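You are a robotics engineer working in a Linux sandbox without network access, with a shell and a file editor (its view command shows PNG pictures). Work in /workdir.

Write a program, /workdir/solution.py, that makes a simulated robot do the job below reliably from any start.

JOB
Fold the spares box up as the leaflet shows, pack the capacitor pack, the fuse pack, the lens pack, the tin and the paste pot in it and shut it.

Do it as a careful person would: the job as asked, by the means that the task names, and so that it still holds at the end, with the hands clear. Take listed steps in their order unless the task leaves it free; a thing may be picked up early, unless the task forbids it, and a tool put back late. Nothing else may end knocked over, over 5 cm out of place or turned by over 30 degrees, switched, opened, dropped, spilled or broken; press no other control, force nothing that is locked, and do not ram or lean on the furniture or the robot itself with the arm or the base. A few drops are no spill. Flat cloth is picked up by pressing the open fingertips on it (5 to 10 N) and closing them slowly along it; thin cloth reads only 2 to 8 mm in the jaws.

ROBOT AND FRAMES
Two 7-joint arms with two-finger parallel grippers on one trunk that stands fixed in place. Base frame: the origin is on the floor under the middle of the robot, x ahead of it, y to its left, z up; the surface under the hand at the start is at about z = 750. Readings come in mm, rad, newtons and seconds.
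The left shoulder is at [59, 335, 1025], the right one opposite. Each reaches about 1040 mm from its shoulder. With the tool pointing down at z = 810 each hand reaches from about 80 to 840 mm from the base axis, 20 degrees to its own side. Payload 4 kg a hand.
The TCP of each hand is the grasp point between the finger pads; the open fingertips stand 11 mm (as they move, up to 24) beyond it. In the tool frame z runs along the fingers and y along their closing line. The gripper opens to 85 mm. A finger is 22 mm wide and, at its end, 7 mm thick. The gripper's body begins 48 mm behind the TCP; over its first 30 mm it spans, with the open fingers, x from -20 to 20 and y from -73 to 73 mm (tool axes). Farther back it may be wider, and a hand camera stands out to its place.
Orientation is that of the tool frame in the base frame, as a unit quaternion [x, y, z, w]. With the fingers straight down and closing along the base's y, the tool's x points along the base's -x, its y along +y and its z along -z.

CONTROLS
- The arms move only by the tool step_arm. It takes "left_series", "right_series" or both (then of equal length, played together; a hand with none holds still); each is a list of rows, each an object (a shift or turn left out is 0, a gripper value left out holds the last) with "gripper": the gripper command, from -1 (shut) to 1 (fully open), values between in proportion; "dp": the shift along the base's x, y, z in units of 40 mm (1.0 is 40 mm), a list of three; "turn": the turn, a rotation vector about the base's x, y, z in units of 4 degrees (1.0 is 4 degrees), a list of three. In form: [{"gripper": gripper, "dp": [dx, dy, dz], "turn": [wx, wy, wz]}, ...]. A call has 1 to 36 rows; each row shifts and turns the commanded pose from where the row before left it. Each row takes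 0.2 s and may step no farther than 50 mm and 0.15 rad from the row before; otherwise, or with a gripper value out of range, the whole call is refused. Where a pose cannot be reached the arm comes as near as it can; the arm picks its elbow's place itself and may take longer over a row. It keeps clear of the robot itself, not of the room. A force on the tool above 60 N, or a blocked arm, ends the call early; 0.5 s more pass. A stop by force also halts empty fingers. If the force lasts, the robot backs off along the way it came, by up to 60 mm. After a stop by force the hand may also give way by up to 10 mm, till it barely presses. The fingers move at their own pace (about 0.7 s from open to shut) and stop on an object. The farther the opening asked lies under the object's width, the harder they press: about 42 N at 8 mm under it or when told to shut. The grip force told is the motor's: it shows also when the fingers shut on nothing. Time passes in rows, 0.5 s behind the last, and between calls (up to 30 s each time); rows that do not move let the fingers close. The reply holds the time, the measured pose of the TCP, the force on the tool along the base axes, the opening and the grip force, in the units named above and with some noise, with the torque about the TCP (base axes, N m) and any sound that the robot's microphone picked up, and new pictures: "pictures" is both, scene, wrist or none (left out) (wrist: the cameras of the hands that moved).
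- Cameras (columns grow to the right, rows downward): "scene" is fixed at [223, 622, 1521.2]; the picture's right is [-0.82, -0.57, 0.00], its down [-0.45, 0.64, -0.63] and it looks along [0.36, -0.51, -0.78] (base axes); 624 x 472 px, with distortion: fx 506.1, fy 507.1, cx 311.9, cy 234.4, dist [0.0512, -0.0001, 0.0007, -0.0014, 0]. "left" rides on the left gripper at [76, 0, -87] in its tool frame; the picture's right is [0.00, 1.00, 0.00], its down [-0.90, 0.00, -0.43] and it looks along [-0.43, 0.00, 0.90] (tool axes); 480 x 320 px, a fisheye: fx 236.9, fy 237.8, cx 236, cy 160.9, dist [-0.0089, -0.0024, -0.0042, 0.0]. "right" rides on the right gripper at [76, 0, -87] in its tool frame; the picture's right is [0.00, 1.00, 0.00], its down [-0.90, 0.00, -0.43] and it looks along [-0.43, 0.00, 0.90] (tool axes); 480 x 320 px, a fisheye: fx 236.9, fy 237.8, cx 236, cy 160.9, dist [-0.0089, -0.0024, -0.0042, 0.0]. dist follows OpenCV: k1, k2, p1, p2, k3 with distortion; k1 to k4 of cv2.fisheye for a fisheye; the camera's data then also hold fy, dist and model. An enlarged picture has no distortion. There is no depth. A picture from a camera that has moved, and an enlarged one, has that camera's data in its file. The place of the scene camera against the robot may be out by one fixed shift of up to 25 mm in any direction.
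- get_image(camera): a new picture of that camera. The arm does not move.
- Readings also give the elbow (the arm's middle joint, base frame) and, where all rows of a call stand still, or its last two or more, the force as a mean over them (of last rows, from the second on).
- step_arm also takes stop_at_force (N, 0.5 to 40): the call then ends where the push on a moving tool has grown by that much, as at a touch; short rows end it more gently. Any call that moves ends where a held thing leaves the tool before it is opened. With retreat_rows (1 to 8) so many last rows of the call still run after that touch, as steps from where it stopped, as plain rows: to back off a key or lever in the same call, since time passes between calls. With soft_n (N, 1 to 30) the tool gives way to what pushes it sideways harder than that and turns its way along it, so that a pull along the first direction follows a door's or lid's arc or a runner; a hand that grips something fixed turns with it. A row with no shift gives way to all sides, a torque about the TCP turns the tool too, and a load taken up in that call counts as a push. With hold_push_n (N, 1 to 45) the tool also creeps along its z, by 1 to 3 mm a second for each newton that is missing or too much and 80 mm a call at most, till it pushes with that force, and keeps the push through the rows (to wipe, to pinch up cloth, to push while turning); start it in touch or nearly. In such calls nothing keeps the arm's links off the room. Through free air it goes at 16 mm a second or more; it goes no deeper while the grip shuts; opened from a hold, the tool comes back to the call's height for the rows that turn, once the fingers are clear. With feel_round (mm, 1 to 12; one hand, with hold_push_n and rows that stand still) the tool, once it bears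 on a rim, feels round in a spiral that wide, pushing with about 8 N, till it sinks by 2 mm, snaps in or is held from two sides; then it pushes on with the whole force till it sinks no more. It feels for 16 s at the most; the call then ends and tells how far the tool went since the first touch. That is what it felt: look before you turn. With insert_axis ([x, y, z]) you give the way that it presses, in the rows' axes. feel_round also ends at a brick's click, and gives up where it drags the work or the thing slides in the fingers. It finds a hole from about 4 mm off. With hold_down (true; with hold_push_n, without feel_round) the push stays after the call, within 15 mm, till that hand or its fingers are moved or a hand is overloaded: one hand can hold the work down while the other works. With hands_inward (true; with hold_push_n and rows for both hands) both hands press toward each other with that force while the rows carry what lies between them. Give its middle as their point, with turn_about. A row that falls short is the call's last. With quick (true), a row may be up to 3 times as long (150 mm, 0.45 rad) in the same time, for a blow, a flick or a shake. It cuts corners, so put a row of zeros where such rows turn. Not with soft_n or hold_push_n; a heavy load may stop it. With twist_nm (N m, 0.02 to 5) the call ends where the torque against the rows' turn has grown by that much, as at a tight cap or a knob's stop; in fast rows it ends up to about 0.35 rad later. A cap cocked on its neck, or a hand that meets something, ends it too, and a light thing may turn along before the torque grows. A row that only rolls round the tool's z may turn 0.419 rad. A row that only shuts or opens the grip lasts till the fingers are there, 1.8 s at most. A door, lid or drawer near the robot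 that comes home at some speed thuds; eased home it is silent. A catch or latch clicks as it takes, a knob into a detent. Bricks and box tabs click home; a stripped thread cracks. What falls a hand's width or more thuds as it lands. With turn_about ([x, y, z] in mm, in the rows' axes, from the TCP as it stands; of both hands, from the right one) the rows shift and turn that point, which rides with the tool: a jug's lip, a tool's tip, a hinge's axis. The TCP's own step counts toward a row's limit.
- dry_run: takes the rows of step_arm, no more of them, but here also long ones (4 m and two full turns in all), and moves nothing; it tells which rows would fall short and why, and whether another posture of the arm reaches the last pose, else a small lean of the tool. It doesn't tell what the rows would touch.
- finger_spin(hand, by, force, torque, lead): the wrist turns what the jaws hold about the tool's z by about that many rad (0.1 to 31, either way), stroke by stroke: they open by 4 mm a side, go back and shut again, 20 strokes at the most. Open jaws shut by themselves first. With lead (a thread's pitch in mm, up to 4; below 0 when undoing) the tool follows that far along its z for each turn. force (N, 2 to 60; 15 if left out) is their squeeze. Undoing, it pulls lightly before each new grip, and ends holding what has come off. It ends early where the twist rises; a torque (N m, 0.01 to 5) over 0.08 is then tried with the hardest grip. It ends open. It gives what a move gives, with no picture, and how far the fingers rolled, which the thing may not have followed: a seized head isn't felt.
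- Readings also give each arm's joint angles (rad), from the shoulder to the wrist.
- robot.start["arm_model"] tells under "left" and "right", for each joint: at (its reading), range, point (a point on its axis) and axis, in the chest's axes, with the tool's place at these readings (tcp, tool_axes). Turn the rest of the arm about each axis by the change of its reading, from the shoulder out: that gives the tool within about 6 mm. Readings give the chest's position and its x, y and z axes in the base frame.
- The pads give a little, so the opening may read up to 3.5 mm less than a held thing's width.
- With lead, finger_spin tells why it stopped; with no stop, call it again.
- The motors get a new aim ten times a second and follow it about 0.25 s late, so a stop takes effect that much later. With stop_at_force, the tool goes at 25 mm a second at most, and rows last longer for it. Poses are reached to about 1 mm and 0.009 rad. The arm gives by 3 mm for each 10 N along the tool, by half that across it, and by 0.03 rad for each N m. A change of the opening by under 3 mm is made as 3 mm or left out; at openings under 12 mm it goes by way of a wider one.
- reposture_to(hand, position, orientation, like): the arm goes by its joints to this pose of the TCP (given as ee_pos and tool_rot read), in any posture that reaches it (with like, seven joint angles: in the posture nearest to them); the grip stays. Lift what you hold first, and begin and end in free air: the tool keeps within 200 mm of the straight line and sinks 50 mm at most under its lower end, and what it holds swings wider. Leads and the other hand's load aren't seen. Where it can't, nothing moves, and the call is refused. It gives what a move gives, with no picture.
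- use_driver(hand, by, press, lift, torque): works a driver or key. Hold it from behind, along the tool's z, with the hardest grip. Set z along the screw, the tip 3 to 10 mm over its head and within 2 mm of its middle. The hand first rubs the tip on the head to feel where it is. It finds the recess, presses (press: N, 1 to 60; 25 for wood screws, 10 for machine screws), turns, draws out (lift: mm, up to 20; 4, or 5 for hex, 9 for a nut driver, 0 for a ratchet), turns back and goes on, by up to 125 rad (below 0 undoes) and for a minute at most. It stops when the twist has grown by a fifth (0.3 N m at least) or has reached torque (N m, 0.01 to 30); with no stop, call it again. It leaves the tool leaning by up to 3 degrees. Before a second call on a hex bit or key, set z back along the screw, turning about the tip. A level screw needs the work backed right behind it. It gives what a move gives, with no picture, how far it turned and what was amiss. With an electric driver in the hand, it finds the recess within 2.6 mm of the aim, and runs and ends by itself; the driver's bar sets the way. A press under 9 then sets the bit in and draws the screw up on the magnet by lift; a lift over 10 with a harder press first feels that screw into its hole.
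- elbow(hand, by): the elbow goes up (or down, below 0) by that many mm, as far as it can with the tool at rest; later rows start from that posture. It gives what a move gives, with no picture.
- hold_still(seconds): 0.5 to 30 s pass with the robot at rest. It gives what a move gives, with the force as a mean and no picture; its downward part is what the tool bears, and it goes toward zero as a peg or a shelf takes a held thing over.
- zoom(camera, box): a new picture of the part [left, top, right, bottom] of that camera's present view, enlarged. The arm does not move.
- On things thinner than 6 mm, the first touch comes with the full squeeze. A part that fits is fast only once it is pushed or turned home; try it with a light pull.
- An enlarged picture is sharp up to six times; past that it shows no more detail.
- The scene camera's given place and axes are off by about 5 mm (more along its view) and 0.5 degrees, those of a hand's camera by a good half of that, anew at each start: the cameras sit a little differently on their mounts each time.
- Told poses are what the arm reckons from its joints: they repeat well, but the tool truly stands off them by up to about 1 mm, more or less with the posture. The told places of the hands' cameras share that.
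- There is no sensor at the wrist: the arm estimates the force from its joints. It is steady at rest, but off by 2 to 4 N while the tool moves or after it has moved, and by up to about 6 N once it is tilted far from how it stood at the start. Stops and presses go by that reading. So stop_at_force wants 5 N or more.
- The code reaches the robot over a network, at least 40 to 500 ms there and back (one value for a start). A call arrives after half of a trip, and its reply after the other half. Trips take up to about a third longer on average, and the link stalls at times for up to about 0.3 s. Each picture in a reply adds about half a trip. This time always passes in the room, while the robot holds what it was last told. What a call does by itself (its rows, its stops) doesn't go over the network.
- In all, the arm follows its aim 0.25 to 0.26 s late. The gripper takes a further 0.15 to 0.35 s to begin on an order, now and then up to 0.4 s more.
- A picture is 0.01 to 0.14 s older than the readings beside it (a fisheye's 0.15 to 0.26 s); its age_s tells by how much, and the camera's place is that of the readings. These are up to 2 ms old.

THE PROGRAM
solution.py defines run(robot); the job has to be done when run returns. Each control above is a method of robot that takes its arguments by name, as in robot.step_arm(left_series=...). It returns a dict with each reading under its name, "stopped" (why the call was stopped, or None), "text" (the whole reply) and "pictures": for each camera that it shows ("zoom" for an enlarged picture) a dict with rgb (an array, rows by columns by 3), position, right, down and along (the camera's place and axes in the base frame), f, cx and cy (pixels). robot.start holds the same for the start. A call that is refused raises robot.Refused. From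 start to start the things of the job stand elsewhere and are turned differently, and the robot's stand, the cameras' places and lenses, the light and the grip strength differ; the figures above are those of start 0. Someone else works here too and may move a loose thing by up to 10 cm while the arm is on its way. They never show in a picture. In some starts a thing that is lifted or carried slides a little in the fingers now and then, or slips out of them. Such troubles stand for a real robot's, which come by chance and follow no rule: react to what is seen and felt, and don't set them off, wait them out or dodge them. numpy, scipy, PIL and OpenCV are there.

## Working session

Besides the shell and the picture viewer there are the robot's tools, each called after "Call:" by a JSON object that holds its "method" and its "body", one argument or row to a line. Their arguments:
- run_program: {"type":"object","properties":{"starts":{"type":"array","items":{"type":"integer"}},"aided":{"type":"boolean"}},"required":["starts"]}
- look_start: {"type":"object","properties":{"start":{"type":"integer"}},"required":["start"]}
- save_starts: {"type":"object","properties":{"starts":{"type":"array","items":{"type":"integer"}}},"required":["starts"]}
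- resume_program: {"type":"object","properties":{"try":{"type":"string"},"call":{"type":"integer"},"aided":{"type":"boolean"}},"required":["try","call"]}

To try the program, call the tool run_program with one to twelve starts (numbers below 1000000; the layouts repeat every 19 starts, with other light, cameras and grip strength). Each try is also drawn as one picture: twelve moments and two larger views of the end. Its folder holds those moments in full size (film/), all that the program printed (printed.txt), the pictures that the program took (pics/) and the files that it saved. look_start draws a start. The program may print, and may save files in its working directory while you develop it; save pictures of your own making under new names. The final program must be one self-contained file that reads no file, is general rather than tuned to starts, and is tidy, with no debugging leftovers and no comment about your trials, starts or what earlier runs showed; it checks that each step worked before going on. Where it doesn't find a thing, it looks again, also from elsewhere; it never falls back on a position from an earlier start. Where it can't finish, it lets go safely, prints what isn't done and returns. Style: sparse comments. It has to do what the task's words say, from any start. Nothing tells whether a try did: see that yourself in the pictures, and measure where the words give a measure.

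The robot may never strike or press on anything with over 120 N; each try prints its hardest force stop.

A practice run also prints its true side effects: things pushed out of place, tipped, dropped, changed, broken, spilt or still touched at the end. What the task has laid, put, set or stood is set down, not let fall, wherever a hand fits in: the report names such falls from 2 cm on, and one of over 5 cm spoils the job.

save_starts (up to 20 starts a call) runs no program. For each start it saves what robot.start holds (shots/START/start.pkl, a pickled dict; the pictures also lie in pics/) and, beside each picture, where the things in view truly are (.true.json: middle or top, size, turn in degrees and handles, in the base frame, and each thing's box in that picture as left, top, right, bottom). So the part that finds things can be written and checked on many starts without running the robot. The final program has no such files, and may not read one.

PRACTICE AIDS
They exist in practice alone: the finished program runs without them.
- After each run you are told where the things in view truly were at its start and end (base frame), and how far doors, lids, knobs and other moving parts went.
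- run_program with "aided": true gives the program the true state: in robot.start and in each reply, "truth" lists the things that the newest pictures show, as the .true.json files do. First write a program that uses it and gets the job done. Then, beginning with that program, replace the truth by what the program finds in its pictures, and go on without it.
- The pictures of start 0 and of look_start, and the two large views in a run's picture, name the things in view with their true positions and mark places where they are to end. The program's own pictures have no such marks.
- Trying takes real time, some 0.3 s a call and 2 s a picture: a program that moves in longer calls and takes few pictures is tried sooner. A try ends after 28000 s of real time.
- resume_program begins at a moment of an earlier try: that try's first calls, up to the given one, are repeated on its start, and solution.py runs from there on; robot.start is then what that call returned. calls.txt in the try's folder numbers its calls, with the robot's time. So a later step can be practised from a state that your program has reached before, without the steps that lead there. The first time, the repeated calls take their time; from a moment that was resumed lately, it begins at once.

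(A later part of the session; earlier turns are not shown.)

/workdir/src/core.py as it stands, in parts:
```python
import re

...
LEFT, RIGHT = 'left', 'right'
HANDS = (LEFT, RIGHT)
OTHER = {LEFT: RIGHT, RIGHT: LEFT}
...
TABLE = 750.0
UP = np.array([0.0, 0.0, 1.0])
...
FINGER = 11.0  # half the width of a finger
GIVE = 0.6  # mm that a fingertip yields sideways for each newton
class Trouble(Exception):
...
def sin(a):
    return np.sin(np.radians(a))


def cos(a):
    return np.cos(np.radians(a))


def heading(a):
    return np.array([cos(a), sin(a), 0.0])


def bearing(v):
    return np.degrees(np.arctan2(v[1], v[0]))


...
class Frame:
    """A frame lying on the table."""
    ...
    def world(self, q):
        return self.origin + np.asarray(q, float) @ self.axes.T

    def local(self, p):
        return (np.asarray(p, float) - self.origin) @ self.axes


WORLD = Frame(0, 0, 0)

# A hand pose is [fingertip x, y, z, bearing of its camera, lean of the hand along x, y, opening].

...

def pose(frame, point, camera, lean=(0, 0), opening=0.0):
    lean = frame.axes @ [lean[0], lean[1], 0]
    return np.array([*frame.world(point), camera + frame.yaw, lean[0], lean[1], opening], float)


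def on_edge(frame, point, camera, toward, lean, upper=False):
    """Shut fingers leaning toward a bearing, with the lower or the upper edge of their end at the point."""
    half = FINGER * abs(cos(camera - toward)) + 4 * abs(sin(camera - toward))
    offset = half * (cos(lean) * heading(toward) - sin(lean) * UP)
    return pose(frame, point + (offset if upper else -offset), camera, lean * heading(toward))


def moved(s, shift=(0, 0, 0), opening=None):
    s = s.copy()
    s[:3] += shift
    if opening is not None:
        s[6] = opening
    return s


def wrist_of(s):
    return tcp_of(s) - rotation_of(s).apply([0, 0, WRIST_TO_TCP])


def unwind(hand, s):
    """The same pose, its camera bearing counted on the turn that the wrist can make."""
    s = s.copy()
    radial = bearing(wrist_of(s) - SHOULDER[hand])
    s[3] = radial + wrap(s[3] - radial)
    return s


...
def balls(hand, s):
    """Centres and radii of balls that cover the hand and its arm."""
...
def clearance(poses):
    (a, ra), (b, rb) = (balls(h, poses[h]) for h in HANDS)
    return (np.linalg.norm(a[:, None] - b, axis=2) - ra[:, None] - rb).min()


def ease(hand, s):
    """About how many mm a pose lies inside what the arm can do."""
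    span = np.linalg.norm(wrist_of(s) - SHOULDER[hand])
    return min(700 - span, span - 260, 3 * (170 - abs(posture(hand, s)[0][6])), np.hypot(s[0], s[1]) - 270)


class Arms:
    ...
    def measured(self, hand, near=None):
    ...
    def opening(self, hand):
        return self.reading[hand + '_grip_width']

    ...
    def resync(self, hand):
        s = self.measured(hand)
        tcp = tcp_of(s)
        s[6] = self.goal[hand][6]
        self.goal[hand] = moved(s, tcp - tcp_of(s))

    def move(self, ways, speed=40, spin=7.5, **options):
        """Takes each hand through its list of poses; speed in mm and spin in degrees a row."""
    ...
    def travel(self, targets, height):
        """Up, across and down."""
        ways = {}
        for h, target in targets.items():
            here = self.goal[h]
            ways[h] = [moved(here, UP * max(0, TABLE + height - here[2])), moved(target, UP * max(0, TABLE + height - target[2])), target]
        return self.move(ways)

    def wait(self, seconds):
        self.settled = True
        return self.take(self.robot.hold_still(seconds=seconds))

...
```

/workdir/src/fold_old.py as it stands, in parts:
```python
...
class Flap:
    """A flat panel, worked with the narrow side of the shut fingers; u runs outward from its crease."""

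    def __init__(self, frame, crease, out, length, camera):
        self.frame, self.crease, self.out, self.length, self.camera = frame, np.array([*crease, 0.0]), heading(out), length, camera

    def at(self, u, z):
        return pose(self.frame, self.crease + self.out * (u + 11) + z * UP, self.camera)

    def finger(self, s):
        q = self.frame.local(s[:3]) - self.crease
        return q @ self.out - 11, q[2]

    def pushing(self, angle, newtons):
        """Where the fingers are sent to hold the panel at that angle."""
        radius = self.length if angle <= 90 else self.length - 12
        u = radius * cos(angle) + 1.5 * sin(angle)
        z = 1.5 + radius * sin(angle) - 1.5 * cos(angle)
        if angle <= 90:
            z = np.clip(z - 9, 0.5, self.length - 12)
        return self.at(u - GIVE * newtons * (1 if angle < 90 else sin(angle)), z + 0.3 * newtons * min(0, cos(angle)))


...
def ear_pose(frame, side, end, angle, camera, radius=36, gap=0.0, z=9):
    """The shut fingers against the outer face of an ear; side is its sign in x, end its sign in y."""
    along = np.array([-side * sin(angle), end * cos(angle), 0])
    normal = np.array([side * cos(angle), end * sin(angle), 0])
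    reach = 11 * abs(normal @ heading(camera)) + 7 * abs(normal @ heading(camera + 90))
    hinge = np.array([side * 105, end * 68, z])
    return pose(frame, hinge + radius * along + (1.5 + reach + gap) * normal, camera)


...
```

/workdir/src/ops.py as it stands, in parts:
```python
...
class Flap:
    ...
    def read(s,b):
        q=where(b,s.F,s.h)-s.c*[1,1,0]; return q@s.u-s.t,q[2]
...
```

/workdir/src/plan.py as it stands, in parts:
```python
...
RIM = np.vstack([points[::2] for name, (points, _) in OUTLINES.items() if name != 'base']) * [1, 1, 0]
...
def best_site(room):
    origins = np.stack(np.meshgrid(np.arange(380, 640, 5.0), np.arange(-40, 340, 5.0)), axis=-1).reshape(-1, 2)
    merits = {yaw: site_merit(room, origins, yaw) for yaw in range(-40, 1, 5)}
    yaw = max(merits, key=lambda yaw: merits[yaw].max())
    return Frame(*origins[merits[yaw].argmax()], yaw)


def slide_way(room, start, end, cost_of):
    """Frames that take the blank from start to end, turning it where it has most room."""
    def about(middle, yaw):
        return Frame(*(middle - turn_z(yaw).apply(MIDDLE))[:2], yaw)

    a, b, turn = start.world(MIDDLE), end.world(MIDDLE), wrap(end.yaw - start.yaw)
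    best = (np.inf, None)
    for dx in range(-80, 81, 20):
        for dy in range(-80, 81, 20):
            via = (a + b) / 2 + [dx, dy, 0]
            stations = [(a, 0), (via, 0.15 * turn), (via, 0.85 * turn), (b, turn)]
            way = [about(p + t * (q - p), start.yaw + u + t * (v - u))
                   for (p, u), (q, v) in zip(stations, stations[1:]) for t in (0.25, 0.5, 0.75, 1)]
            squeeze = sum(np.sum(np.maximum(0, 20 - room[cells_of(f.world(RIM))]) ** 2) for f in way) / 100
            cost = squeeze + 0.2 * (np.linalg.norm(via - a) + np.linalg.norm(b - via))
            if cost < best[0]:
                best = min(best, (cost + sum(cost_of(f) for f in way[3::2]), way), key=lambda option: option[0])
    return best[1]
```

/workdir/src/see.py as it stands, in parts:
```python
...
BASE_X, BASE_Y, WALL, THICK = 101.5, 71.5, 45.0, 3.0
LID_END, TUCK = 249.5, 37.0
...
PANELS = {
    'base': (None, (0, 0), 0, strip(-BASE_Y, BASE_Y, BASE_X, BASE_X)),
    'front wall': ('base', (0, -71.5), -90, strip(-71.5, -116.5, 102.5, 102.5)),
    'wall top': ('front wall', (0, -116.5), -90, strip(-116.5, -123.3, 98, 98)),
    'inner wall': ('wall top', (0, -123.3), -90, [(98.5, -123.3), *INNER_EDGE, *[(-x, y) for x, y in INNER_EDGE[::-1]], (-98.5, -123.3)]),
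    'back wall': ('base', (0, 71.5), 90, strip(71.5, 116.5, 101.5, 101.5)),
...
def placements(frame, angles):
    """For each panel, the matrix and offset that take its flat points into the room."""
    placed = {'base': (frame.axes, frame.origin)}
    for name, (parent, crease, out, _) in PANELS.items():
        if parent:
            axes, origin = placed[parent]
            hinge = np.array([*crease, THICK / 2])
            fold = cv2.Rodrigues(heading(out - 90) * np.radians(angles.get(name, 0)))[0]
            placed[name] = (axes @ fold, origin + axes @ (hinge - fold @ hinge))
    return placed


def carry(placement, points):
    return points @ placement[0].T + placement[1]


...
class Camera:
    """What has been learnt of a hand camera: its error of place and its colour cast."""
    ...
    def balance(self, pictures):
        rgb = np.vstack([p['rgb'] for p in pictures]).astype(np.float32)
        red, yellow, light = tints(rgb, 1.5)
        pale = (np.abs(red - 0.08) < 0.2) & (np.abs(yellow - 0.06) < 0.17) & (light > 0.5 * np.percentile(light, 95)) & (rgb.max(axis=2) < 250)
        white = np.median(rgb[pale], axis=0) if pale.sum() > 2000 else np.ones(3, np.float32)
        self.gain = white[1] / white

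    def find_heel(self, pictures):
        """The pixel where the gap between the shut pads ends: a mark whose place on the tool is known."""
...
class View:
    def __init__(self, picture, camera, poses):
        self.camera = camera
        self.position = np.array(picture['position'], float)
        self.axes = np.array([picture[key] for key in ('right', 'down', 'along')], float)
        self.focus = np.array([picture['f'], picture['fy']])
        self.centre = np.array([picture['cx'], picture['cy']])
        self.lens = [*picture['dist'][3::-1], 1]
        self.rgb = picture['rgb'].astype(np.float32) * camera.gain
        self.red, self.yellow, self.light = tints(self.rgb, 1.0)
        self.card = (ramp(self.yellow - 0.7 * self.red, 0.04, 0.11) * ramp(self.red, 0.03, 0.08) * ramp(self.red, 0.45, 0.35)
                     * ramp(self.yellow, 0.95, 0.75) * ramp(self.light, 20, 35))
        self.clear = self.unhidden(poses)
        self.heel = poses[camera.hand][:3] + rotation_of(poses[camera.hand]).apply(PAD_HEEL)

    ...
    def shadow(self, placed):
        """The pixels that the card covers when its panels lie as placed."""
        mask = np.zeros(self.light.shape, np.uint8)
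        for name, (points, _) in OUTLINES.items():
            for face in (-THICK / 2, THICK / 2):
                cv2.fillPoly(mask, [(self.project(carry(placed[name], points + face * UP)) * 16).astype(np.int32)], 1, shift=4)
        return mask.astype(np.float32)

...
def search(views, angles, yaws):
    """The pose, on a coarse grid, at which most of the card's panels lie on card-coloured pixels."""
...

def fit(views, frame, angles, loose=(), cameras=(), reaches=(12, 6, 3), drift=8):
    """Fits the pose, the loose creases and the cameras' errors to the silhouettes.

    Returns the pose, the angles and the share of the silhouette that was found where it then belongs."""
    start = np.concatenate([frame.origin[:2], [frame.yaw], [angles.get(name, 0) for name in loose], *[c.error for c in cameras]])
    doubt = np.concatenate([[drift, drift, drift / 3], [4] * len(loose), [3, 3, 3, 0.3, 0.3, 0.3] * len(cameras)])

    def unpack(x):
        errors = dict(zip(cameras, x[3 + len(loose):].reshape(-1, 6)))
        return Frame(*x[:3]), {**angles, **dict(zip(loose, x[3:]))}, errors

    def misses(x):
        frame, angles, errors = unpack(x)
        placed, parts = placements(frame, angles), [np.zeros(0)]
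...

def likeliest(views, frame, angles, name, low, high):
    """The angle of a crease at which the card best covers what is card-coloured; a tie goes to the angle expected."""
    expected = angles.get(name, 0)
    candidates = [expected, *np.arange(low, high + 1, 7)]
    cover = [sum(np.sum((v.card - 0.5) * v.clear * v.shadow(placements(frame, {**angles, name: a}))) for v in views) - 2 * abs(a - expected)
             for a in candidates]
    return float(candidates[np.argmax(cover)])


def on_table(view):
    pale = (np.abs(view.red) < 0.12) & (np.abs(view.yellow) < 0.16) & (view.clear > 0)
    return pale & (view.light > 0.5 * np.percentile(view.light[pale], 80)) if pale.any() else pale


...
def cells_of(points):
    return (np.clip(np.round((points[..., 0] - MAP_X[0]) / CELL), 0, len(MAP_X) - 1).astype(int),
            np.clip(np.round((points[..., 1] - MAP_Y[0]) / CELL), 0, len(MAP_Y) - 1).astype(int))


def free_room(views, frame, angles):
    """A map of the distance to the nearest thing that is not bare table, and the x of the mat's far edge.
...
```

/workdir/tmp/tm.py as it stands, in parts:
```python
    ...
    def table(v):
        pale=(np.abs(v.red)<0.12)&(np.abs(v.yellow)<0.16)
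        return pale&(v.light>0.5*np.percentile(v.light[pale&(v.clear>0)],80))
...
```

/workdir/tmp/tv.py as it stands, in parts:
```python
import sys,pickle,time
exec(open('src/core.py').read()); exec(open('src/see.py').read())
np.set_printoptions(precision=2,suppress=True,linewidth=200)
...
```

View /workdir/tmp/a.png

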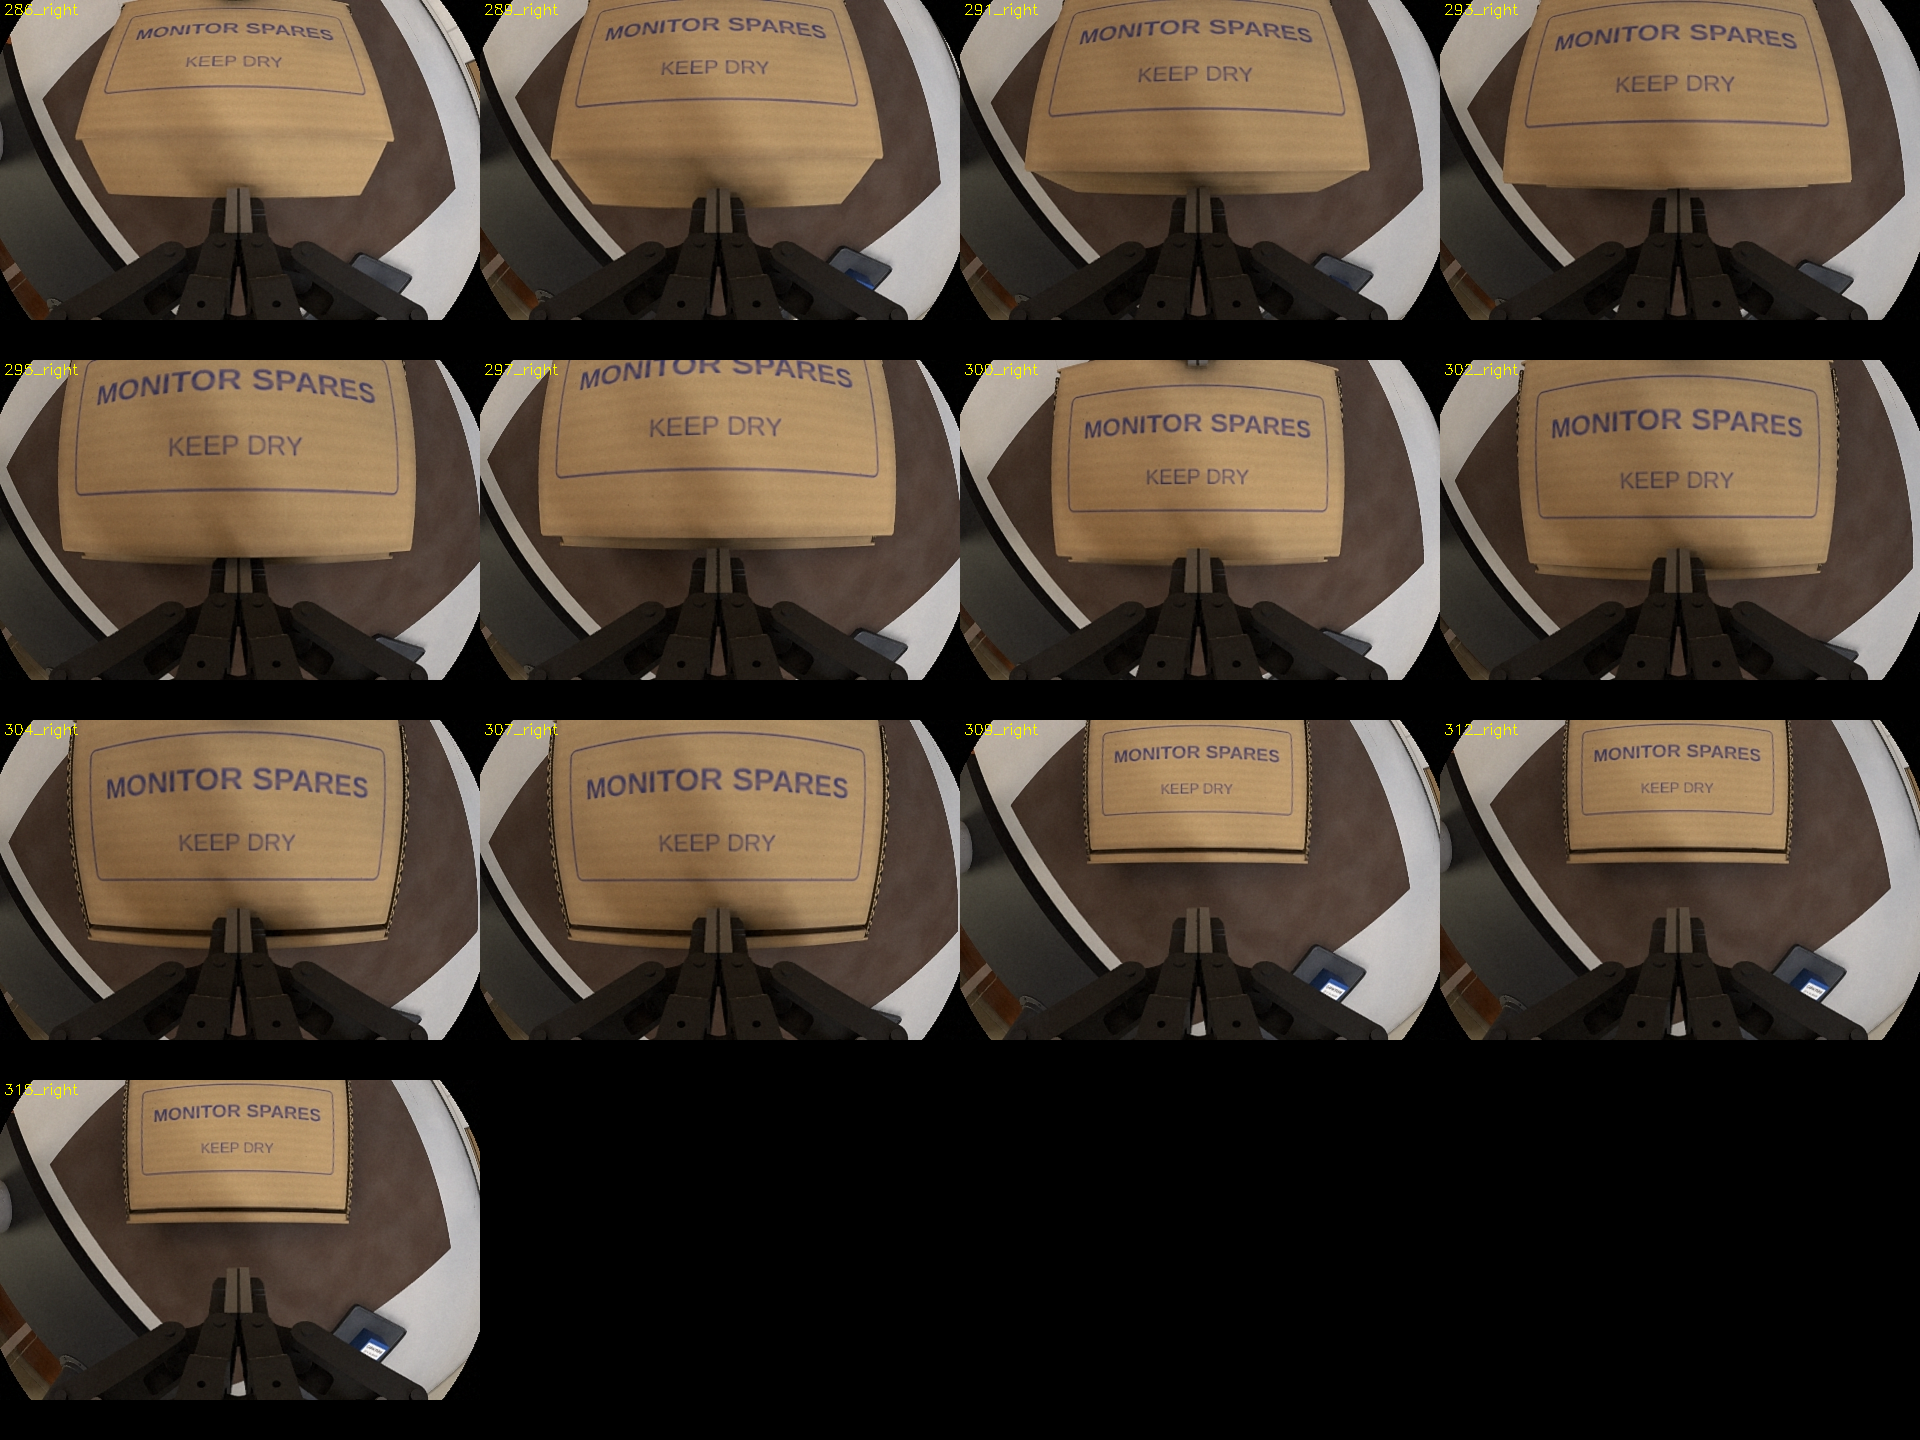

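```bash
cd /workdir; cp src/core.py src/core_v2.py; cp src/see.py src/see_v2.py; python3 - <<'E'
s=open('src/core.py').read()
s=s.replace('''        return (np.asarray(p, float) - self.origin) @ self.axes

''','''        return (np.asarray(p, float) - self.origin) @ self.axes

    def place(self, s):
        return np.array([*self.world(s[:3]), s[3] + self.yaw, *(self.axes[:2, :2] @ s[4:6]), s[6]])

''')
s=s.replace('''def pose(frame, point, camera, lean=(0, 0), opening=0.0):
    lean = frame.axes @ [lean[0], lean[1], 0]
    return np.array([*frame.world(point), camera + frame.yaw, lean[0], lean[1], opening], float)
''','''def pose(point, camera=0, lean=(0, 0), opening=0.0):
    return np.array([*point, camera, lean[0], lean[1], opening], float)
''')
s=s.replace("def on_edge(frame, point,","def on_edge(point,").replace("return pose(frame, point + (offset","return pose(point + (offset")
s=s.replace('''def wrist_of(s):''','''def at_height(s, z):
    return moved(s, (z - s[2]) * UP)


def wrist_of(s):''')
s=s.replace('''            ways[h] = [moved(here, UP * max(0, TABLE + height - here[2])), moved(target, UP * max(0, TABLE + height - target[2])), target]
''','''            ways[h] = [at_height(here, max(here[2], TABLE + height)), at_height(target, max(target[2], TABLE + height)), target]
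''')
open('src/core.py','w').write(s)
s=open('src/see.py').read()
s=s.replace("'base': (None, (0, 0), 0, strip","'base': ('table', (0, 71.5), -90, strip")
s=s.replace('''    placed = {'base': (frame.axes, frame.origin)}
    for name, (parent, crease, out, _) in PANELS.items():
        if parent:
            axes, origin = placed[parent]
            hinge = np.array([*crease, THICK / 2])
            fold = cv2.Rodrigues(heading(out - 90) * np.radians(angles.get(name, 0)))[0]
            placed[name] = (axes @ fold, origin + axes @ (hinge - fold @ hinge))
''','''    placed = {'table': (frame.axes, frame.origin)}
    for name, (parent, crease, out, _) in PANELS.items():
        axes, origin = placed[parent]
        hinge = np.array([*crease, THICK / 2])
        fold = cv2.Rodrigues(heading(out - 90) * np.radians(angles.get(name, 0)))[0]
        placed[name] = (axes @ fold, origin + axes @ (hinge - fold @ hinge))
''')
a=s.index('def likeliest'); b=s.index('def on_table')
s=s[:a]+'''def likeliest(views, frame, angles, choices):
    """The angles, as expected or changed by one of the choices, at which the card best covers what is card-coloured."""
    def cover(choice):
        placed = placements(frame, {**angles, **choice})
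        surprise = sum(abs(angle - angles.get(name, 0)) for name, angle in choice.items())
        return sum(np.sum((v.card - 0.5) * v.clear * v.shadow(placed)) for v in views) - 2 * surprise

    return {**angles, **max([{}, *choices], key=cover)}


def sweep(name, low, high):
    return [{name: angle} for angle in range(low, high + 1, 7)]


'''+s[b:]
open('src/see.py','w').write(s)
E
cat > src/fold.py <<'E'


# ---------------------------------------------------------------- working on the box, with poses in its frame

PARKED = {LEFT: pose((400, 450, 250), 0), RIGHT: pose((400, -330, 250), 0)}
SURVEY = {LEFT: (500, 260, 280), RIGHT: (500, -40, 280)}
HOVER = 75


class Bench:
    """The two hands, and what is known of the box and the table."""

    def __init__(self, robot):
        self.arms = Arms(robot)
        self.cameras = {h: Camera(h) for h in HANDS}
        self.frame, self.angles = WORLD, {}
        self.room = self.far = self.holder = None

    def go(self, hand, *way, **options):
        return self.arms.go(hand, *map(self.frame.place, way), **options)

    def travel(self, targets, height=HOVER):
        self.arms.travel({h: self.frame.place(s) for h, s in targets.items()}, height)

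    def tip(self, hand):
        return self.frame.local(self.arms.measured(hand)[:3])

    def force(self, hand):
        return self.arms.force(hand) @ self.frame.axes

    def shift(self, hand, step, **options):
        return self.arms.go(hand, moved(self.arms.goal[hand], self.frame.axes @ step), **options)

    def park(self, *hands):
        self.arms.travel({h: WORLD.place(PARKED[h]) for h in hands}, 150)

    def comfort(self, hand, s):
        """The margin, in mm, that a pose in the room has to the arm's limits and to the leaflet leaning behind the mat."""
        centres, radii = balls(hand, s)
        return min(ease(hand, s), np.min(self.far + 50 + 0.25 * (centres[:, 2] - TABLE) - centres[:, 0] - radii))

    def look(self, *hands):
        return [View(*self.arms.look(h), self.cameras[h]) for h in hands]

    def survey(self, ahead=0):
        """Pictures all round from high above the table."""
        self.arms.travel({h: moved(self.arms.goal[h], opening=0) for h in HANDS}, 150)
        turns = {h: np.sign(unwind(h, self.arms.goal[h])[3]) or 1 for h in HANDS}
        shots = {h: [] for h in HANDS}
        for camera in (140, 50, -40):
            self.arms.move({h: [moved(WORLD.place(pose(SURVEY[h], turns[h] * camera)), (ahead, 0, 0))] for h in HANDS})
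            for h in HANDS:
                shots[h].append(self.arms.look(h))
        for h, camera in self.cameras.items():
            if camera.gain is None:
                camera.balance([picture for picture, _ in shots[h]])
                camera.find_heel([picture for picture, _ in shots[h]])
        return [View(*shot, self.cameras[h]) for h in HANDS for shot in shots[h]]

    def find_box(self):
        for ahead in (0, -90, 70):
            views = self.survey(ahead)
            cameras = list(self.cameras.values()) if self.room is None else []
            frame, angles, share = fit(views, search(views, self.angles, range(-180, 180, 4)), self.angles, cameras=cameras)
            if share > 0.65:
                self.frame, self.angles = frame, angles
                if self.room is None:
                    self.room, self.far = free_room(views, frame, angles)
                return
        raise Trouble('the box is not to be seen')

    def locate(self, *hands, doubts=()):
        """Looks at the box; each doubt is a list of ways that some of its creases may stand."""
        views = self.look(*hands)
        angles = self.angles
        for choices in doubts:
            angles = likeliest(views, self.frame, angles, choices)
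        frame, angles, share = fit(views, self.frame, angles, drift=3 if self.holder else 8)
        if share < 0.55 and not self.holder:
            near = search(views, angles, self.frame.yaw + np.arange(-40, 41, 4))
            frame, angles, share = fit(views, near, angles)
            if share < 0.6:
                raise Trouble('the box is not where it was')
        self.frame, self.angles = frame, angles

    def approach(self, targets, height=HOVER):
        """Brings the hands over those poses and makes sure that the box is still under them."""
        before = self.frame
        self.travel({h: at_height(s, max(s[2], height)) for h, s in targets.items()}, height)
        self.locate(*targets)
        if np.abs(self.frame.world(RIM) - before.world(RIM)).max() > 30:
            raise Trouble('the box has been moved')

    def press(self, hand, target, newtons):
        """Presses straight down at the target and stays there."""
        self.go(hand, moved(target, 10 * UP))
        free = self.arms.force(hand)
        self.holder = hand
        replies = [self.go(hand, moved(target, 3 * UP), moved(target, -2 * UP), moved(target, -0.3 * newtons * UP), speed=6)]
        for _ in range(3):
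            excess = self.arms.force(hand) - free - newtons * UP
            if np.abs(excess).max() < 4:
                break
            replies.append(self.arms.go(hand, moved(self.arms.goal[hand], excess * [0.5, 0.5, 0.42]), speed=5))
        return replies

    def hold(self, hand, target, work, newtons=35):
        """One hand holds the box down, with the other over its work."""
        self.release()
        self.approach({hand: target, OTHER[hand]: work})
        self.press(hand, target, newtons)

    def release(self):
        if self.holder:
            self.shift(self.holder, 30 * UP, speed=15)
            self.holder = None

    def let_go(self):
        """Opens what pinches the card and takes both hands up."""
        self.holder = None
        for hand in HANDS:
            self.arms.resync(hand)
        ways = {}
        for h in HANDS:
            here = self.arms.goal[h]
            if here[6] < 1 < self.arms.opening(h) - 0.8:
                here = moved(here, opening=min(85, self.arms.opening(h) + 16))
            ways[h] = [here, here, here, at_height(here, max(here[2], TABLE + 130))]
        self.arms.move(ways, speed=20)
        self.park(*HANDS)

    def feel_edge(self, hand, point, out, camera):
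        """Sets the shut fingers on the table beside an edge of the flat card and brings them against it; returns their pose."""
        def beside(gap, z):
            return pose(np.array([*point, z]) + heading(out) * (FINGER + gap), camera)

        self.go(hand, beside(6, 12))
        self.go(hand, beside(6, 4), beside(6, -2.5), speed=5)
        floor = max(self.tip(hand)[2], -1.5) - 0.5
        if floor > 1.2:
            raise Trouble('a finger came down on something')
        self.go(hand, beside(4, floor), beside(-6, floor), speed=3.5)
        return beside((self.tip(hand)[:2] - point) @ heading(out)[:2] - FINGER, floor)

    def break_crease(self, hand, flap, depth):
        """Presses on a flat panel's edge and draws it up by friction, after which the edge stays a little raised."""
        start = self.feel_edge(hand, flap.at(flap.length - FINGER, 0)[:2], bearing(flap.out), flap.camera)
        free = flap.finger(start)[0] - flap.length
        way = [flap.at(free + (flap.length - depth) * cos(a) - THICK * sin(a), start[2] + (flap.length - depth / 2) * sin(a))
               for a in np.linspace(0, 38, 11)]
        self.go(hand, way[0], *way, speed=4)
        z = way[-1][2]
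        self.go(hand, flap.at(flap.length + 4, z), flap.at(flap.length + 7, z - 6), flap.at(flap.length + 6, 2), speed=12)

    def ease_off(self, hand, flap, angle):
        back = [flap.pushing(a, 0) for a in np.linspace(angle, 0.47 * angle, 5)]
        self.go(hand, *back, moved(back[-1], 5 * flap.out + 25 * UP), moved(back[-1], 5 * flap.out + 65 * UP), speed=20)

    def pry(self, hand, point, depth, top):
        """Presses on the side edge of a long flat panel and swings it up by friction; returns the fingers' pose at an angle."""
        start = self.feel_edge(hand, point, 180, 0)
        end = np.sign(point[1])
        radius = abs(point[1]) - BASE_Y - THICK

        def swung(a):
            return moved(start, (depth, end * radius * (cos(a) - 1), radius * sin(a)))

        self.go(hand, swung(0), *map(swung, range(0, 31, 5)), speed=0.05 * radius)
        self.go(hand, *map(swung, np.linspace(38, top, 7)), speed=0.12 * radius)
        return swung


class Flap:
    """A flat panel, worked with the narrow side of the shut fingers; u runs outward from its crease."""

    def __init__(self, crease, out, length, camera):
        self.crease, self.out, self.length, self.camera = np.array([*crease, 0.0]), heading(out), length, camera

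    def at(self, u, z):
        return pose(self.crease + self.out * (u + FINGER) + z * UP, self.camera)

    def finger(self, tip):
        return (tip[:3] - self.crease) @ self.out - FINGER, tip[2]

    def pushing(self, angle, newtons):
        """Where the fingers are sent to hold the panel at that angle."""
        radius = self.length if angle <= 90 else self.length - 12
        u = radius * cos(angle) + THICK / 2 * sin(angle)
        z = THICK / 2 * (1 - cos(angle)) + radius * sin(angle)
        if angle <= 90:
            z = np.clip(z - 9, 0.5, self.length - 12)
        return self.at(u - GIVE * newtons * (1 if angle < 90 else sin(angle)), z + 0.3 * newtons * min(0, cos(angle)))


def ear_pose(side, end, angle, gap=0.0):
    """The shut fingers against the outer face of an ear; side is its sign in x, end its sign in y."""
    along = np.array([-side * sin(angle), end * cos(angle), 0])
    normal = np.array([side * cos(angle), end * sin(angle), 0])
    return pose(np.array([side * 105, end * 68, 9]) + 36 * along + (THICK / 2 + np.abs(normal) @ [FINGER, 7, 0] + gap) * normal)


def across(y, z, opening=0.0):
    return pose((0, y, z), opening=opening)


def jaws(front, back):
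    """The open hand with its two fingertips at these places (y, z) in the box's middle plane."""
    gap = np.subtract(back, front)
    return pose((0, *(front + gap / 2)), 0, (0, -bearing(gap)), np.linalg.norm(gap))


def under_lid(angle):
    """The left hand behind the end of the lid, which stands at that angle together with the back wall."""
    radius, slant = LID_END - BASE_Y - 1, min(22, 90 - angle)
    y = BASE_Y + radius * cos(angle) + THICK / 2 * sin(angle) - 18 * sin(slant)
    z = radius * sin(angle) + THICK / 2 * (1 - cos(angle)) - 18 * cos(slant)
    return on_edge((0, y, z), 90, 90, 22, upper=True)


def on_lid(slope, along, gap=0.0):
    """The left hand on the lid, which stands at that slope over the box."""
    out = THICK / 2 + gap
    point = (0, BASE_Y - along * cos(slope) + out * sin(slope), WALL + THICK / 2 + along * sin(slope) + out * cos(slope))
    return on_edge(point, 90, 90, 28, upper=True)


def from_front(y, z, lean=8):
    return on_edge((0, y, z), 90, -90, lean, upper=True)


def on_flap(slope, angle, push=0.0):
    """The right hand on the flap, folded by that angle from the lid; it pushes toward the lid's hinge."""
    droop = angle - slope
    y = 1 - 133 * cos(slope) - 19 * cos(droop) - THICK / 2 * sin(droop)
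    z = 133 * sin(slope) - 19 * sin(droop) + THICK / 2 * cos(droop)
    scale = 1 - push / np.hypot(y, z)
    return from_front(BASE_Y + scale * y, WALL + THICK / 2 + scale * z)
E
python3 - <<'E'
s=open('/workdir/src/see.py').read()
s=s.replace("def __init__(self, picture, camera, poses):","def __init__(self, picture, poses, camera):")
s=s.replace('''def fit(views, frame, angles, loose=(), cameras=(), reaches=(12, 6, 3), drift=8):
    """Fits the pose, the loose creases and the cameras' errors to the silhouettes.''','''def fit(views, frame, angles, cameras=(), reaches=(12, 6, 3), drift=8):
    """Fits the pose, the folded creases and the cameras' errors to the silhouettes.''')
s=s.replace('''    start = np.concatenate([frame.origin[:2], [frame.yaw], [angles.get(name, 0) for name in loose], *[c.error for c in cameras]])
    doubt = np.concatenate([[drift, drift, drift / 3], [4] * len(loose),''','''    start = np.concatenate([frame.origin[:2], [frame.yaw], list(angles.values()), *[c.error for c in cameras]])
    doubt = np.concatenate([[drift, drift, drift / 3], [4] * len(angles),''')
s=s.replace('''x[3 + len(loose):].reshape(-1, 6)))
        return Frame(*x[:3]), {**angles, **dict(zip(loose, x[3:]))}, errors''','''x[3 + len(angles):].reshape(-1, 6)))
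        return Frame(*x[:3]), dict(zip(angles, x[3:])), errors''')
open('/workdir/src/see.py','w').write(s)
E
cat > src/job.py <<'E'


# ---------------------------------------------------------------- the job

FLAT = {'front wall': 0, 'wall top': 0, 'inner wall': 0}
PRIED = {'front wall': 32, 'wall top': 0, 'inner wall': 0}
CURLED = {'front wall': 52, 'wall top': 57, 'inner wall': 32}
LOCKED = {'front wall': 90, 'wall top': 85, 'inner wall': 95}
SHUT = {'back wall': 88, 'lid': 92, 'flap': 86}
HOLD_FROM_BACK = on_edge((-30, 25, THICK), 110, 110, 25)
HOLD_FROM_FRONT = on_edge((0, 35, THICK), 0, -90, 15)
HOLD_WALL_TOP = pose((0, -68, 48), 0, (0, -15))
VIEW = {LEFT: pose((20, 170, 130)), RIGHT: pose((20, -120, 120))}


class Job(Bench):
    def angle(self, name):
        return self.angles.get(name, 0)

    def raised_sides(self):
        return [side for side in (-1, 1) if self.angle(('side', side)) > 70]

    def plan_side(self):
        """The side, hand and poses with the widest margins of reach, of room and between the hands."""
        options = []
        for side, hand, camera, y in itertools.product({-1, 1} - set(self.raised_sides()), HANDS, (0, 180), (-20, 20)):
            flap = Flap((side * BASE_X, y), 90 - 90 * side, WALL, camera)
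            way = [self.frame.place(s) for s in (flap.at(WALL + 6, 0), flap.pushing(151, 15), flap.at(10, 100))]
            own = min(2 * self.room[cells_of(way[0])] + 30, *(self.comfort(hand, s) for s in way))
            for away in range(-180, 180, 20):
                hold = on_edge((-30 * side, -1.25 * y, THICK), away, away, 25)
                held = self.frame.place(hold)
                margins = [own, self.comfort(OTHER[hand], held), *(2 * clearance({hand: s, OTHER[hand]: held}) for s in way)]
                options.append((min(margins) + 0.1 * np.mean(margins), side, hand, flap, hold))
        return max(options, key=lambda option: option[0])[1:]

    def raise_side(self):
        side, hand, flap, hold = self.plan_side()
        self.hold(OTHER[hand], hold, flap.at(WALL + 6, 0))
        self.break_crease(hand, flap, 12)
        # Card springs back by two fifths, so the side is folded well over and kept there for a while.
        over, aim = 151, 154
        self.go(hand, *[flap.pushing(a, 6) for a in np.linspace(12, 130, 13)], flap.pushing(140, 9), flap.pushing(aim, 15), speed=9)
        for _ in range(2):
            u, z = flap.finger(self.tip(hand))
            short = over - 2.6 - bearing((u, z - THICK / 2))
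            if abs(short) > 1:
                aim += np.clip(1.4 * short, -8, 8)
                self.go(hand, flap.pushing(aim, 15))
        self.arms.wait(6)
        self.ease_off(hand, flap, over)
        ears = ('front ear', side), ('back ear', side)
        self.angles.update({('side', side): 94, ears[0]: -40, ears[1]: -40})
        self.locate(hand, doubts=[[{('side', side): a, ears[0]: 0, ears[1]: 0} for a in range(0, 95, 10)], *[sweep(ear, -63, 14) for ear in ears]])
        if side not in self.raised_sides():
            raise Trouble('the side did not stay up')

    def slide_to_site(self):
        """Takes the box by a side and slides it to where both hands can work on it."""
        site = best_site(self.room)
        for _ in range(3):
            if np.abs(self.frame.world(RIM) - site.world(RIM)).max() < 15:
                return
            self.release()
            way = [self.frame, *slide_way(self.room, self.frame, site)]
            options = []
            for side, hand, camera in itertools.product(self.raised_sides(), HANDS, (-90, 90)):
                grip = pose((side * BASE_X, 0, 20), camera)
                poses = [unwind(hand, frame.place(grip)) for frame in way]
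                margins = np.minimum.accumulate([self.comfort(hand, b) if abs(b[3] - a[3]) < 90 else -1 for a, b in zip(poses[:1] + poses, poses)])
                options.append((int(np.sum(margins > 0)), margins[-1], hand, grip))
            count, _, hand, grip = max(options, key=lambda option: option[:2])
            if count < 2:
                raise Trouble('the box cannot be slid')
            self.park(OTHER[hand])
            self.approach({hand: moved(grip, opening=30)})
            self.go(hand, moved(grip, opening=30), speed=15)
            self.go(hand, grip)
            if not 0.8 < self.arms.opening(hand) < 8:
                raise Trouble('the side is not in the jaws')
            self.arms.go(hand, *[frame.place(moved(grip, 1.5 * UP)) for frame in [self.frame, *way[1:count]]], speed=15, spin=4)
            self.frame = way[count - 1]
            self.go(hand, grip, moved(grip, opening=30), *[moved(grip, opening=30)] * 3, moved(grip, 100 * UP, 30), moved(grip, 100 * UP), speed=25)
            self.locate(hand)

    def fold_ear(self, side, end):
        name = ('front ear' if end < 0 else 'back ear', side)
        hand = RIGHT if end < 0 else LEFT
        start = min(self.angle(name), 60) - 12
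        if self.holder == OTHER[hand]:
            self.approach({hand: ear_pose(side, end, start, 6)})
        elif end < 0:
            self.hold(LEFT, HOLD_FROM_BACK, ear_pose(side, end, start, 6))
        else:
            self.hold(RIGHT, HOLD_WALL_TOP, ear_pose(side, end, start, 6), 25)
        self.go(hand, ear_pose(side, end, start, 6), speed=25)
        self.go(hand, *[ear_pose(side, end, a) for a in np.linspace(start, 155, 16)], speed=13)
        back = [ear_pose(side, end, a) for a in np.linspace(155, 65, 5)]
        self.go(hand, *back, moved(back[-1], 90 * UP), speed=25)
        self.angles.update({name: 83, ('side', side): 86})
        self.locate(hand, doubts=[sweep(name, -56, 112)])
        if self.angle(name) < 65:
            raise Trouble('the ear did not stay in')

    def hold_for_front(self, work):
        if self.holder == LEFT:
            self.approach({RIGHT: work})
        else:
            self.hold(LEFT, HOLD_FROM_BACK, work)

    def lift_front(self):
        self.hold_for_front(pose((-113, -154, 0)))
        swung = self.pry(RIGHT, (-96.2, -154), 8, 80)
        self.go(RIGHT, moved(swung(80), (-15, 0, 0)), pose((-115, -130, 100)), VIEW[RIGHT], speed=35)
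        self.angles.update(PRIED)
        self.locate(RIGHT, doubts=[sweep('front wall', 0, 56)])
        if self.angle('front wall') < 14:
            raise Trouble('the front wall did not come up')

    def curl_front(self):
        """Squares the sides, stands the front wall against them and breaks its two upper creases over the ears."""
        self.hold_for_front(pose((-122, -45, 32)))
        for side in (-1, 1):
            self.travel({RIGHT: pose((side * 122, -45, 32))})
            self.go(RIGHT, pose((side * 110.5, -45, 32)), speed=4)
            self.go(RIGHT, pose((side * 120, -45, 32)))
            self.angles['side', side] = 91

        def behind(a, below=10):
            return across(-BASE_Y - 6 - 93.5 * cos(a) - THICK / 2 * sin(a), THICK / 2 + 93.5 * sin(a) - below)

        start = min(self.angle('front wall') - 8, 30)
        self.travel({RIGHT: moved(behind(start), (0, -12, 0))})
        self.go(RIGHT, *map(behind, np.linspace(start, 56, 6)), behind(64, 12), behind(72, 15), behind(80, 18), across(-80, 76), speed=10)
        curl = (-68, 76), (-58, 73), (-49, 62), (-46, 47), (-48, 36), (-50, 29), (-54, 24), (-54, 19), (-55, 14)
        self.go(RIGHT, *[across(*point) for point in curl], speed=6)
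        self.arms.wait(2)
        self.go(RIGHT, across(-44, 30), across(-40, 70), across(-50, 100), speed=15)
        self.go(RIGHT, VIEW[RIGHT])
        self.angles.update(CURLED)
        self.locate(RIGHT, doubts=[[FLAT, PRIED]])
        if self.angle('wall top') + self.angle('inner wall') < 50:
            raise Trouble('the front wall did not curl over')

    def lock_front(self):
        """One finger stands the front wall up while the other rolls the inner wall down; a pinch takes the tabs to their slots."""
        self.hold_for_front(across(-100, 110))
        self.go(RIGHT, jaws((-135, 60), (-82, 116)), jaws((-112, 24), (-60, 82)))
        self.go(RIGHT, jaws((-71, 28), (-22, 82)), speed=10)
        self.go(RIGHT, jaws((-71, 28), (-27, 56)), speed=5, spin=5)
        self.go(RIGHT, jaws((-71, 28), (-32, 35)), jaws((-71, 25), (-42, 25)), speed=3, spin=4)
        self.go(RIGHT, across(-57, 21, 36), across(-57, 7, 36), speed=6)
        self.go(RIGHT, across(-60, 7, 26), across(-64, 7, 16), speed=1.5)
        self.go(RIGHT, *[across(-68, 7)] * 6)
        pinched = self.arms.opening(RIGHT)
        self.go(RIGHT, across(-68, 7, 30))
        self.go(RIGHT, across(-68, 100, 30), VIEW[RIGHT])
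        self.angles.update(LOCKED if pinched < 13 else CURLED)
        self.locate(RIGHT, doubts=[[LOCKED, CURLED]])
        if self.angle('front wall') < 80:
            raise Trouble('the tabs are not in their slots')
        self.hold(RIGHT, HOLD_WALL_TOP, pose((-140, 110, 0)), 25)

    def lift_back(self):
        self.hold(RIGHT, HOLD_FROM_FRONT, pose((-108, 258, 0)))
        swung = self.pry(LEFT, (-91.5, 258), 7, 93)
        self.go(LEFT, *map(swung, np.linspace(85, 42, 6)), speed=25)
        self.go(LEFT, moved(swung(42), (-20, 0, 0)), moved(swung(42), (-20, 0, 60)))
        self.angles.update({'back wall': 42, 'lid': 0, ('back ear', -1): 87, ('back ear', 1): 87})
        self.locate(LEFT, doubts=[sweep('back wall', 0, 56)])
        if self.angle('back wall') < 20:
            raise Trouble('the back wall did not come up')

    @staticmethod
    def inside_lid(angle):
        return on_edge((0, BASE_Y + 80 * cos(angle) - THICK / 2 * sin(angle), 80 * sin(angle) + THICK / 2 * (1 + cos(angle))), 0, -90, 18)

    def pin_lid(self):
        """Presses the lid flat on the table, which tips the box back."""
        self.release()
        rest = self.angle('back wall') + self.angle('lid')
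        self.approach({RIGHT: self.inside_lid(rest + 15), LEFT: pose((-170, 196, 150))}, 100)
        self.go(RIGHT, self.inside_lid(rest + 15))
        self.go(RIGHT, *map(self.inside_lid, np.linspace(rest + 10, 7, 7)), speed=10)
        self.press(RIGHT, self.inside_lid(0), 35)
        self.angles.update({'base': rest - 8, 'back wall': rest - 8})
        self.locate(LEFT, doubts=[[{'base': a, 'back wall': a} for a in range(0, 50, 5)]])

    def unpin_lid(self):
        self.travel({LEFT: pose((0, 330, 170), 90)})
        self.go(RIGHT, *map(self.inside_lid, np.linspace(0, 60, 9)), speed=8)
        self.holder = None
        self.go(RIGHT, pose((20, 20, 150)))
        del self.angles['base']
        self.angles.update({'back wall': 26, 'lid': 7})
        self.locate(*HANDS, doubts=[sweep('back wall', 0, 56)])

    def fold_tuck(self, name):
        """Folds a wing or the flap of the lid."""
        if 'base' not in self.angles:
            self.pin_lid()
        _, crease, out, _ = PANELS[name]
        flap = Flap(crease, out, TUCK - 0.5, out % 180)
        over, seconds, rest = (105, 0, 50) if name == 'flap' else (160, 5, 92)
        self.approach({LEFT: flap.at(TUCK + 6, 0)})
        self.break_crease(LEFT, flap, 11)
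        self.go(LEFT, *[flap.pushing(a, 4) for a in np.linspace(12, over, over // 9)], speed=9)
        if seconds:
            self.arms.wait(seconds)
        self.ease_off(LEFT, flap, over)
        self.angles[name] = rest
        self.locate(LEFT, doubts=[sweep(name, 0, 119)])
        if self.angle(name) < rest - 20:
            raise Trouble('it did not stay folded')

    def shut_lid(self):
        end = carry(placements(WORLD, self.angles)['lid'], np.array([0, LID_END, 0]))
        start = max(bearing((end[1] - BASE_Y, end[2] - TABLE)) - 11, 7)
        guard = from_front(-67.8, 51, 30)
        self.approach({RIGHT: guard, LEFT: moved(under_lid(start), (0, 50, 40))}, 110)
        self.go(RIGHT, moved(guard, (0, -5, 9)))
        self.holder = RIGHT
        self.go(RIGHT, moved(guard, (0, 3, -5.5)), speed=4)
        self.go(LEFT, moved(under_lid(start), (0, 30, 20)), under_lid(start))
        self.go(LEFT, *map(under_lid, np.linspace(start + 5, 89, 10)), speed=20)
        self.go(LEFT, on_lid(85, 110), on_lid(77, 95), on_lid(68, 80), on_lid(60, 65), on_lid(52, 55), speed=12)
        self.go(LEFT, on_lid(45, 48, -1), on_lid(37, 40, -1.5), on_lid(30, 32, -2), on_lid(28, 17, -3), speed=6)
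        self.shift(LEFT, -6 * UP, speed=4)
        self.holder = LEFT
        self.go(RIGHT, moved(guard, (0, -6, 8)), from_front(-100, 70, 30), from_front(-100, 115), moved(on_flap(28, 48), 8 * UP))
        tuck = (28, 48), (26, 48), (26, 50, 2), (26, 60, 3), (26, 75, 3), (25, 90, 3), (25, 104, 3), (20, 104, 3), (17, 104, 3), (14, 104, 3), (10, 100, 3)
        self.go(RIGHT, *[on_flap(*stage) for stage in tuck], speed=4)
        self.shift(RIGHT, (0, -12, 1), speed=6)
        self.go(RIGHT, from_front(-70, 85), from_front(-42, 82), speed=20)
        self.go(RIGHT, from_front(-43, 60), from_front(-44, 44), speed=4, stop_at_force=20)
        self.arms.wait(3)
        self.go(LEFT, on_lid(28, 17, 8), pose((0, 150, 140), 90))
        self.holder = None
        self.go(RIGHT, from_front(-44, 65), pose((0, -60, 140), 90))
        self.angles.update(SHUT)
        self.locate(*HANDS, doubts=[sweep('lid', 49, 91)])
        if self.angle('back wall') + self.angle('lid') < 174:
            raise Trouble('the lid did not stay shut')

    def steps(self):
        yield 'finding the box', self.find_box
        yield 'raising the first side', self.raise_side
        yield 'sliding the box to where both hands reach it', self.slide_to_site
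        yield 'raising the second side', self.raise_side
        for side in (1, -1):
            yield 'folding the front ears in', partial(self.fold_ear, side, -1)
        yield 'raising the front wall', self.lift_front
        yield 'rolling the front wall over', self.curl_front
        yield 'putting the tabs in their slots', self.lock_front
        for side in (-1, 1):
            yield 'folding the back ears in', partial(self.fold_ear, side, 1)
        yield 'raising the back wall', self.lift_back
        for name in (('wing', -1), ('wing', 1), 'flap'):
            yield 'folding the wings and the flap', partial(self.fold_tuck, name)
        yield 'letting the lid up', self.unpin_lid
        yield 'shutting the lid', self.shut_lid

    def persist(self, step):
        for attempts_left in (2, 1, 0):
            try:
                return step()
            except Trouble:
                if not attempts_left:
                    raise
                self.let_go()
                self.angles.pop('base', None)
                self.find_box()


def run(robot):
    job = Job(robot)
    steps = list(job.steps())
    for index, (_, step) in enumerate(steps):
        try:
            job.persist(step)
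        except Trouble as trouble:
            print(f'Stopped: {trouble}. Not done:', ', '.join(dict.fromkeys(name for name, _ in steps[index:])))
            break
    job.let_go()
E
sed -i 's/^import re$/import itertools\nimport re\nfrom functools import partial/' src/core.py
python3 - <<'E'
s=open('/workdir/src/plan.py').read()
s=s.replace("def slide_way(room, start, end, cost_of):","def slide_way(room, start, end):")
s=s.replace('''                best = min(best, (cost + sum(cost_of(f) for f in way[3::2]), way), key=lambda option: option[0])''','''                best = (cost, way)''')
open('/workdir/src/plan.py','w').write(s)
E
grep -n "heard" runs/03[12]_start9/log.txt | head -5; sed -n 1,40p runs/039_start9/log.txt | cut -c1-220; tail -3 runs/039_start9/calls.txt | cut -c1-200
```

```text
runs/032_start9/log.txt:64:heard: click, click
time: 354.3
left_ee_pos: [471.4, 203.6, 822.5]
left_tool_rot: [0.854, 0.459, -0.214, 0.12]
left_contact_force: [-1.5, 1.9, 22.3]
left_wrist_torque: [-0.27, -0.01, -0.13]
left_grip_width: 0.0
left_finger_force: 10.9
left_joint angles: [0.389, 0.819, 0.628, 1.703, -0.855, 1.283, -0.347]
left_elbow: [349.1, 218.9, 1308.8]
right_ee_pos: [386.3, 74.8, 884.6]
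right_tool_rot: [0.879, 0.472, 0.06, -0.035]
right_contact_force: [-0.4, 1.2, -0.7]
right_wrist_torque: [-0.21, -0.22, -0.14]
right_grip_width: 0.0
right_finger_force: 16.2
right_joint angles: [0.962, 0.567, 0.126, 1.649, -0.126, 0.798, 0.208]
right_elbow: [193.9, -147.0, 1378.9]
right joints allow a turn about the tool's z of: [4.014, -3.84]
chest position: [-0.1, 0.1, 1024.8]
chest axes: [[1.0, 0.0, 0.0003], [0.0, 1.0, 0.0001], [-0.0003, -0.0001, 1.0]]
t354.3 [465.2 193.9 801.2  56.5  15.2  24.    0. ] F[-1.5  1.9 22.3] j[ 22  47  36  98 -49  74 -20] | [388.1  77.7 860.6  56.5  -4.2  -6.8   0. ] F[-0.4  1.2 -0.7] j[55 32  7 94 -7 46 12]
time: 355.8
left_ee_pos: [471.4, 203.5, 822.5]
left_tool_rot: [0.854, 0.459, -0.213, 0.12]
left_contact_force: [-1.1, 2.0, 22.0]
left_wrist_torque: [-0.2, -0.03, -0.14]
left_grip_width: 0.0
left_finger_force: 10.9
left_joint angles: [0.391, 0.819, 0.63, 1.703, -0.853, 1.281, -0.347]
left_elbow: [349.1, 218.0, 1310.0]
right_ee_pos: [385.7, 73.2, 871.6]
right_tool_rot: [0.879, 0.472, 0.061, -0.035]
right_contact_force: [-2.7, 1.3, 0.5]
right_wrist_torque: [-0.09, -0.35, -0.13]
right_grip_width: 0.0
right_finger_force: 11.1
right_joint angles: [0.956, 0.583, 0.12, 1.672, -0.127, 0.757, 0.213]
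right_elbow: [198.0, -143.1, 1376.1]
right joints allow a turn about the tool's z of: [4.014, -3.84]
chest position: [-0.1, 0.1, 1024.8]
260 386.2 s get_image
261 406.9 s hold_still
262 407.0 s get_image
```

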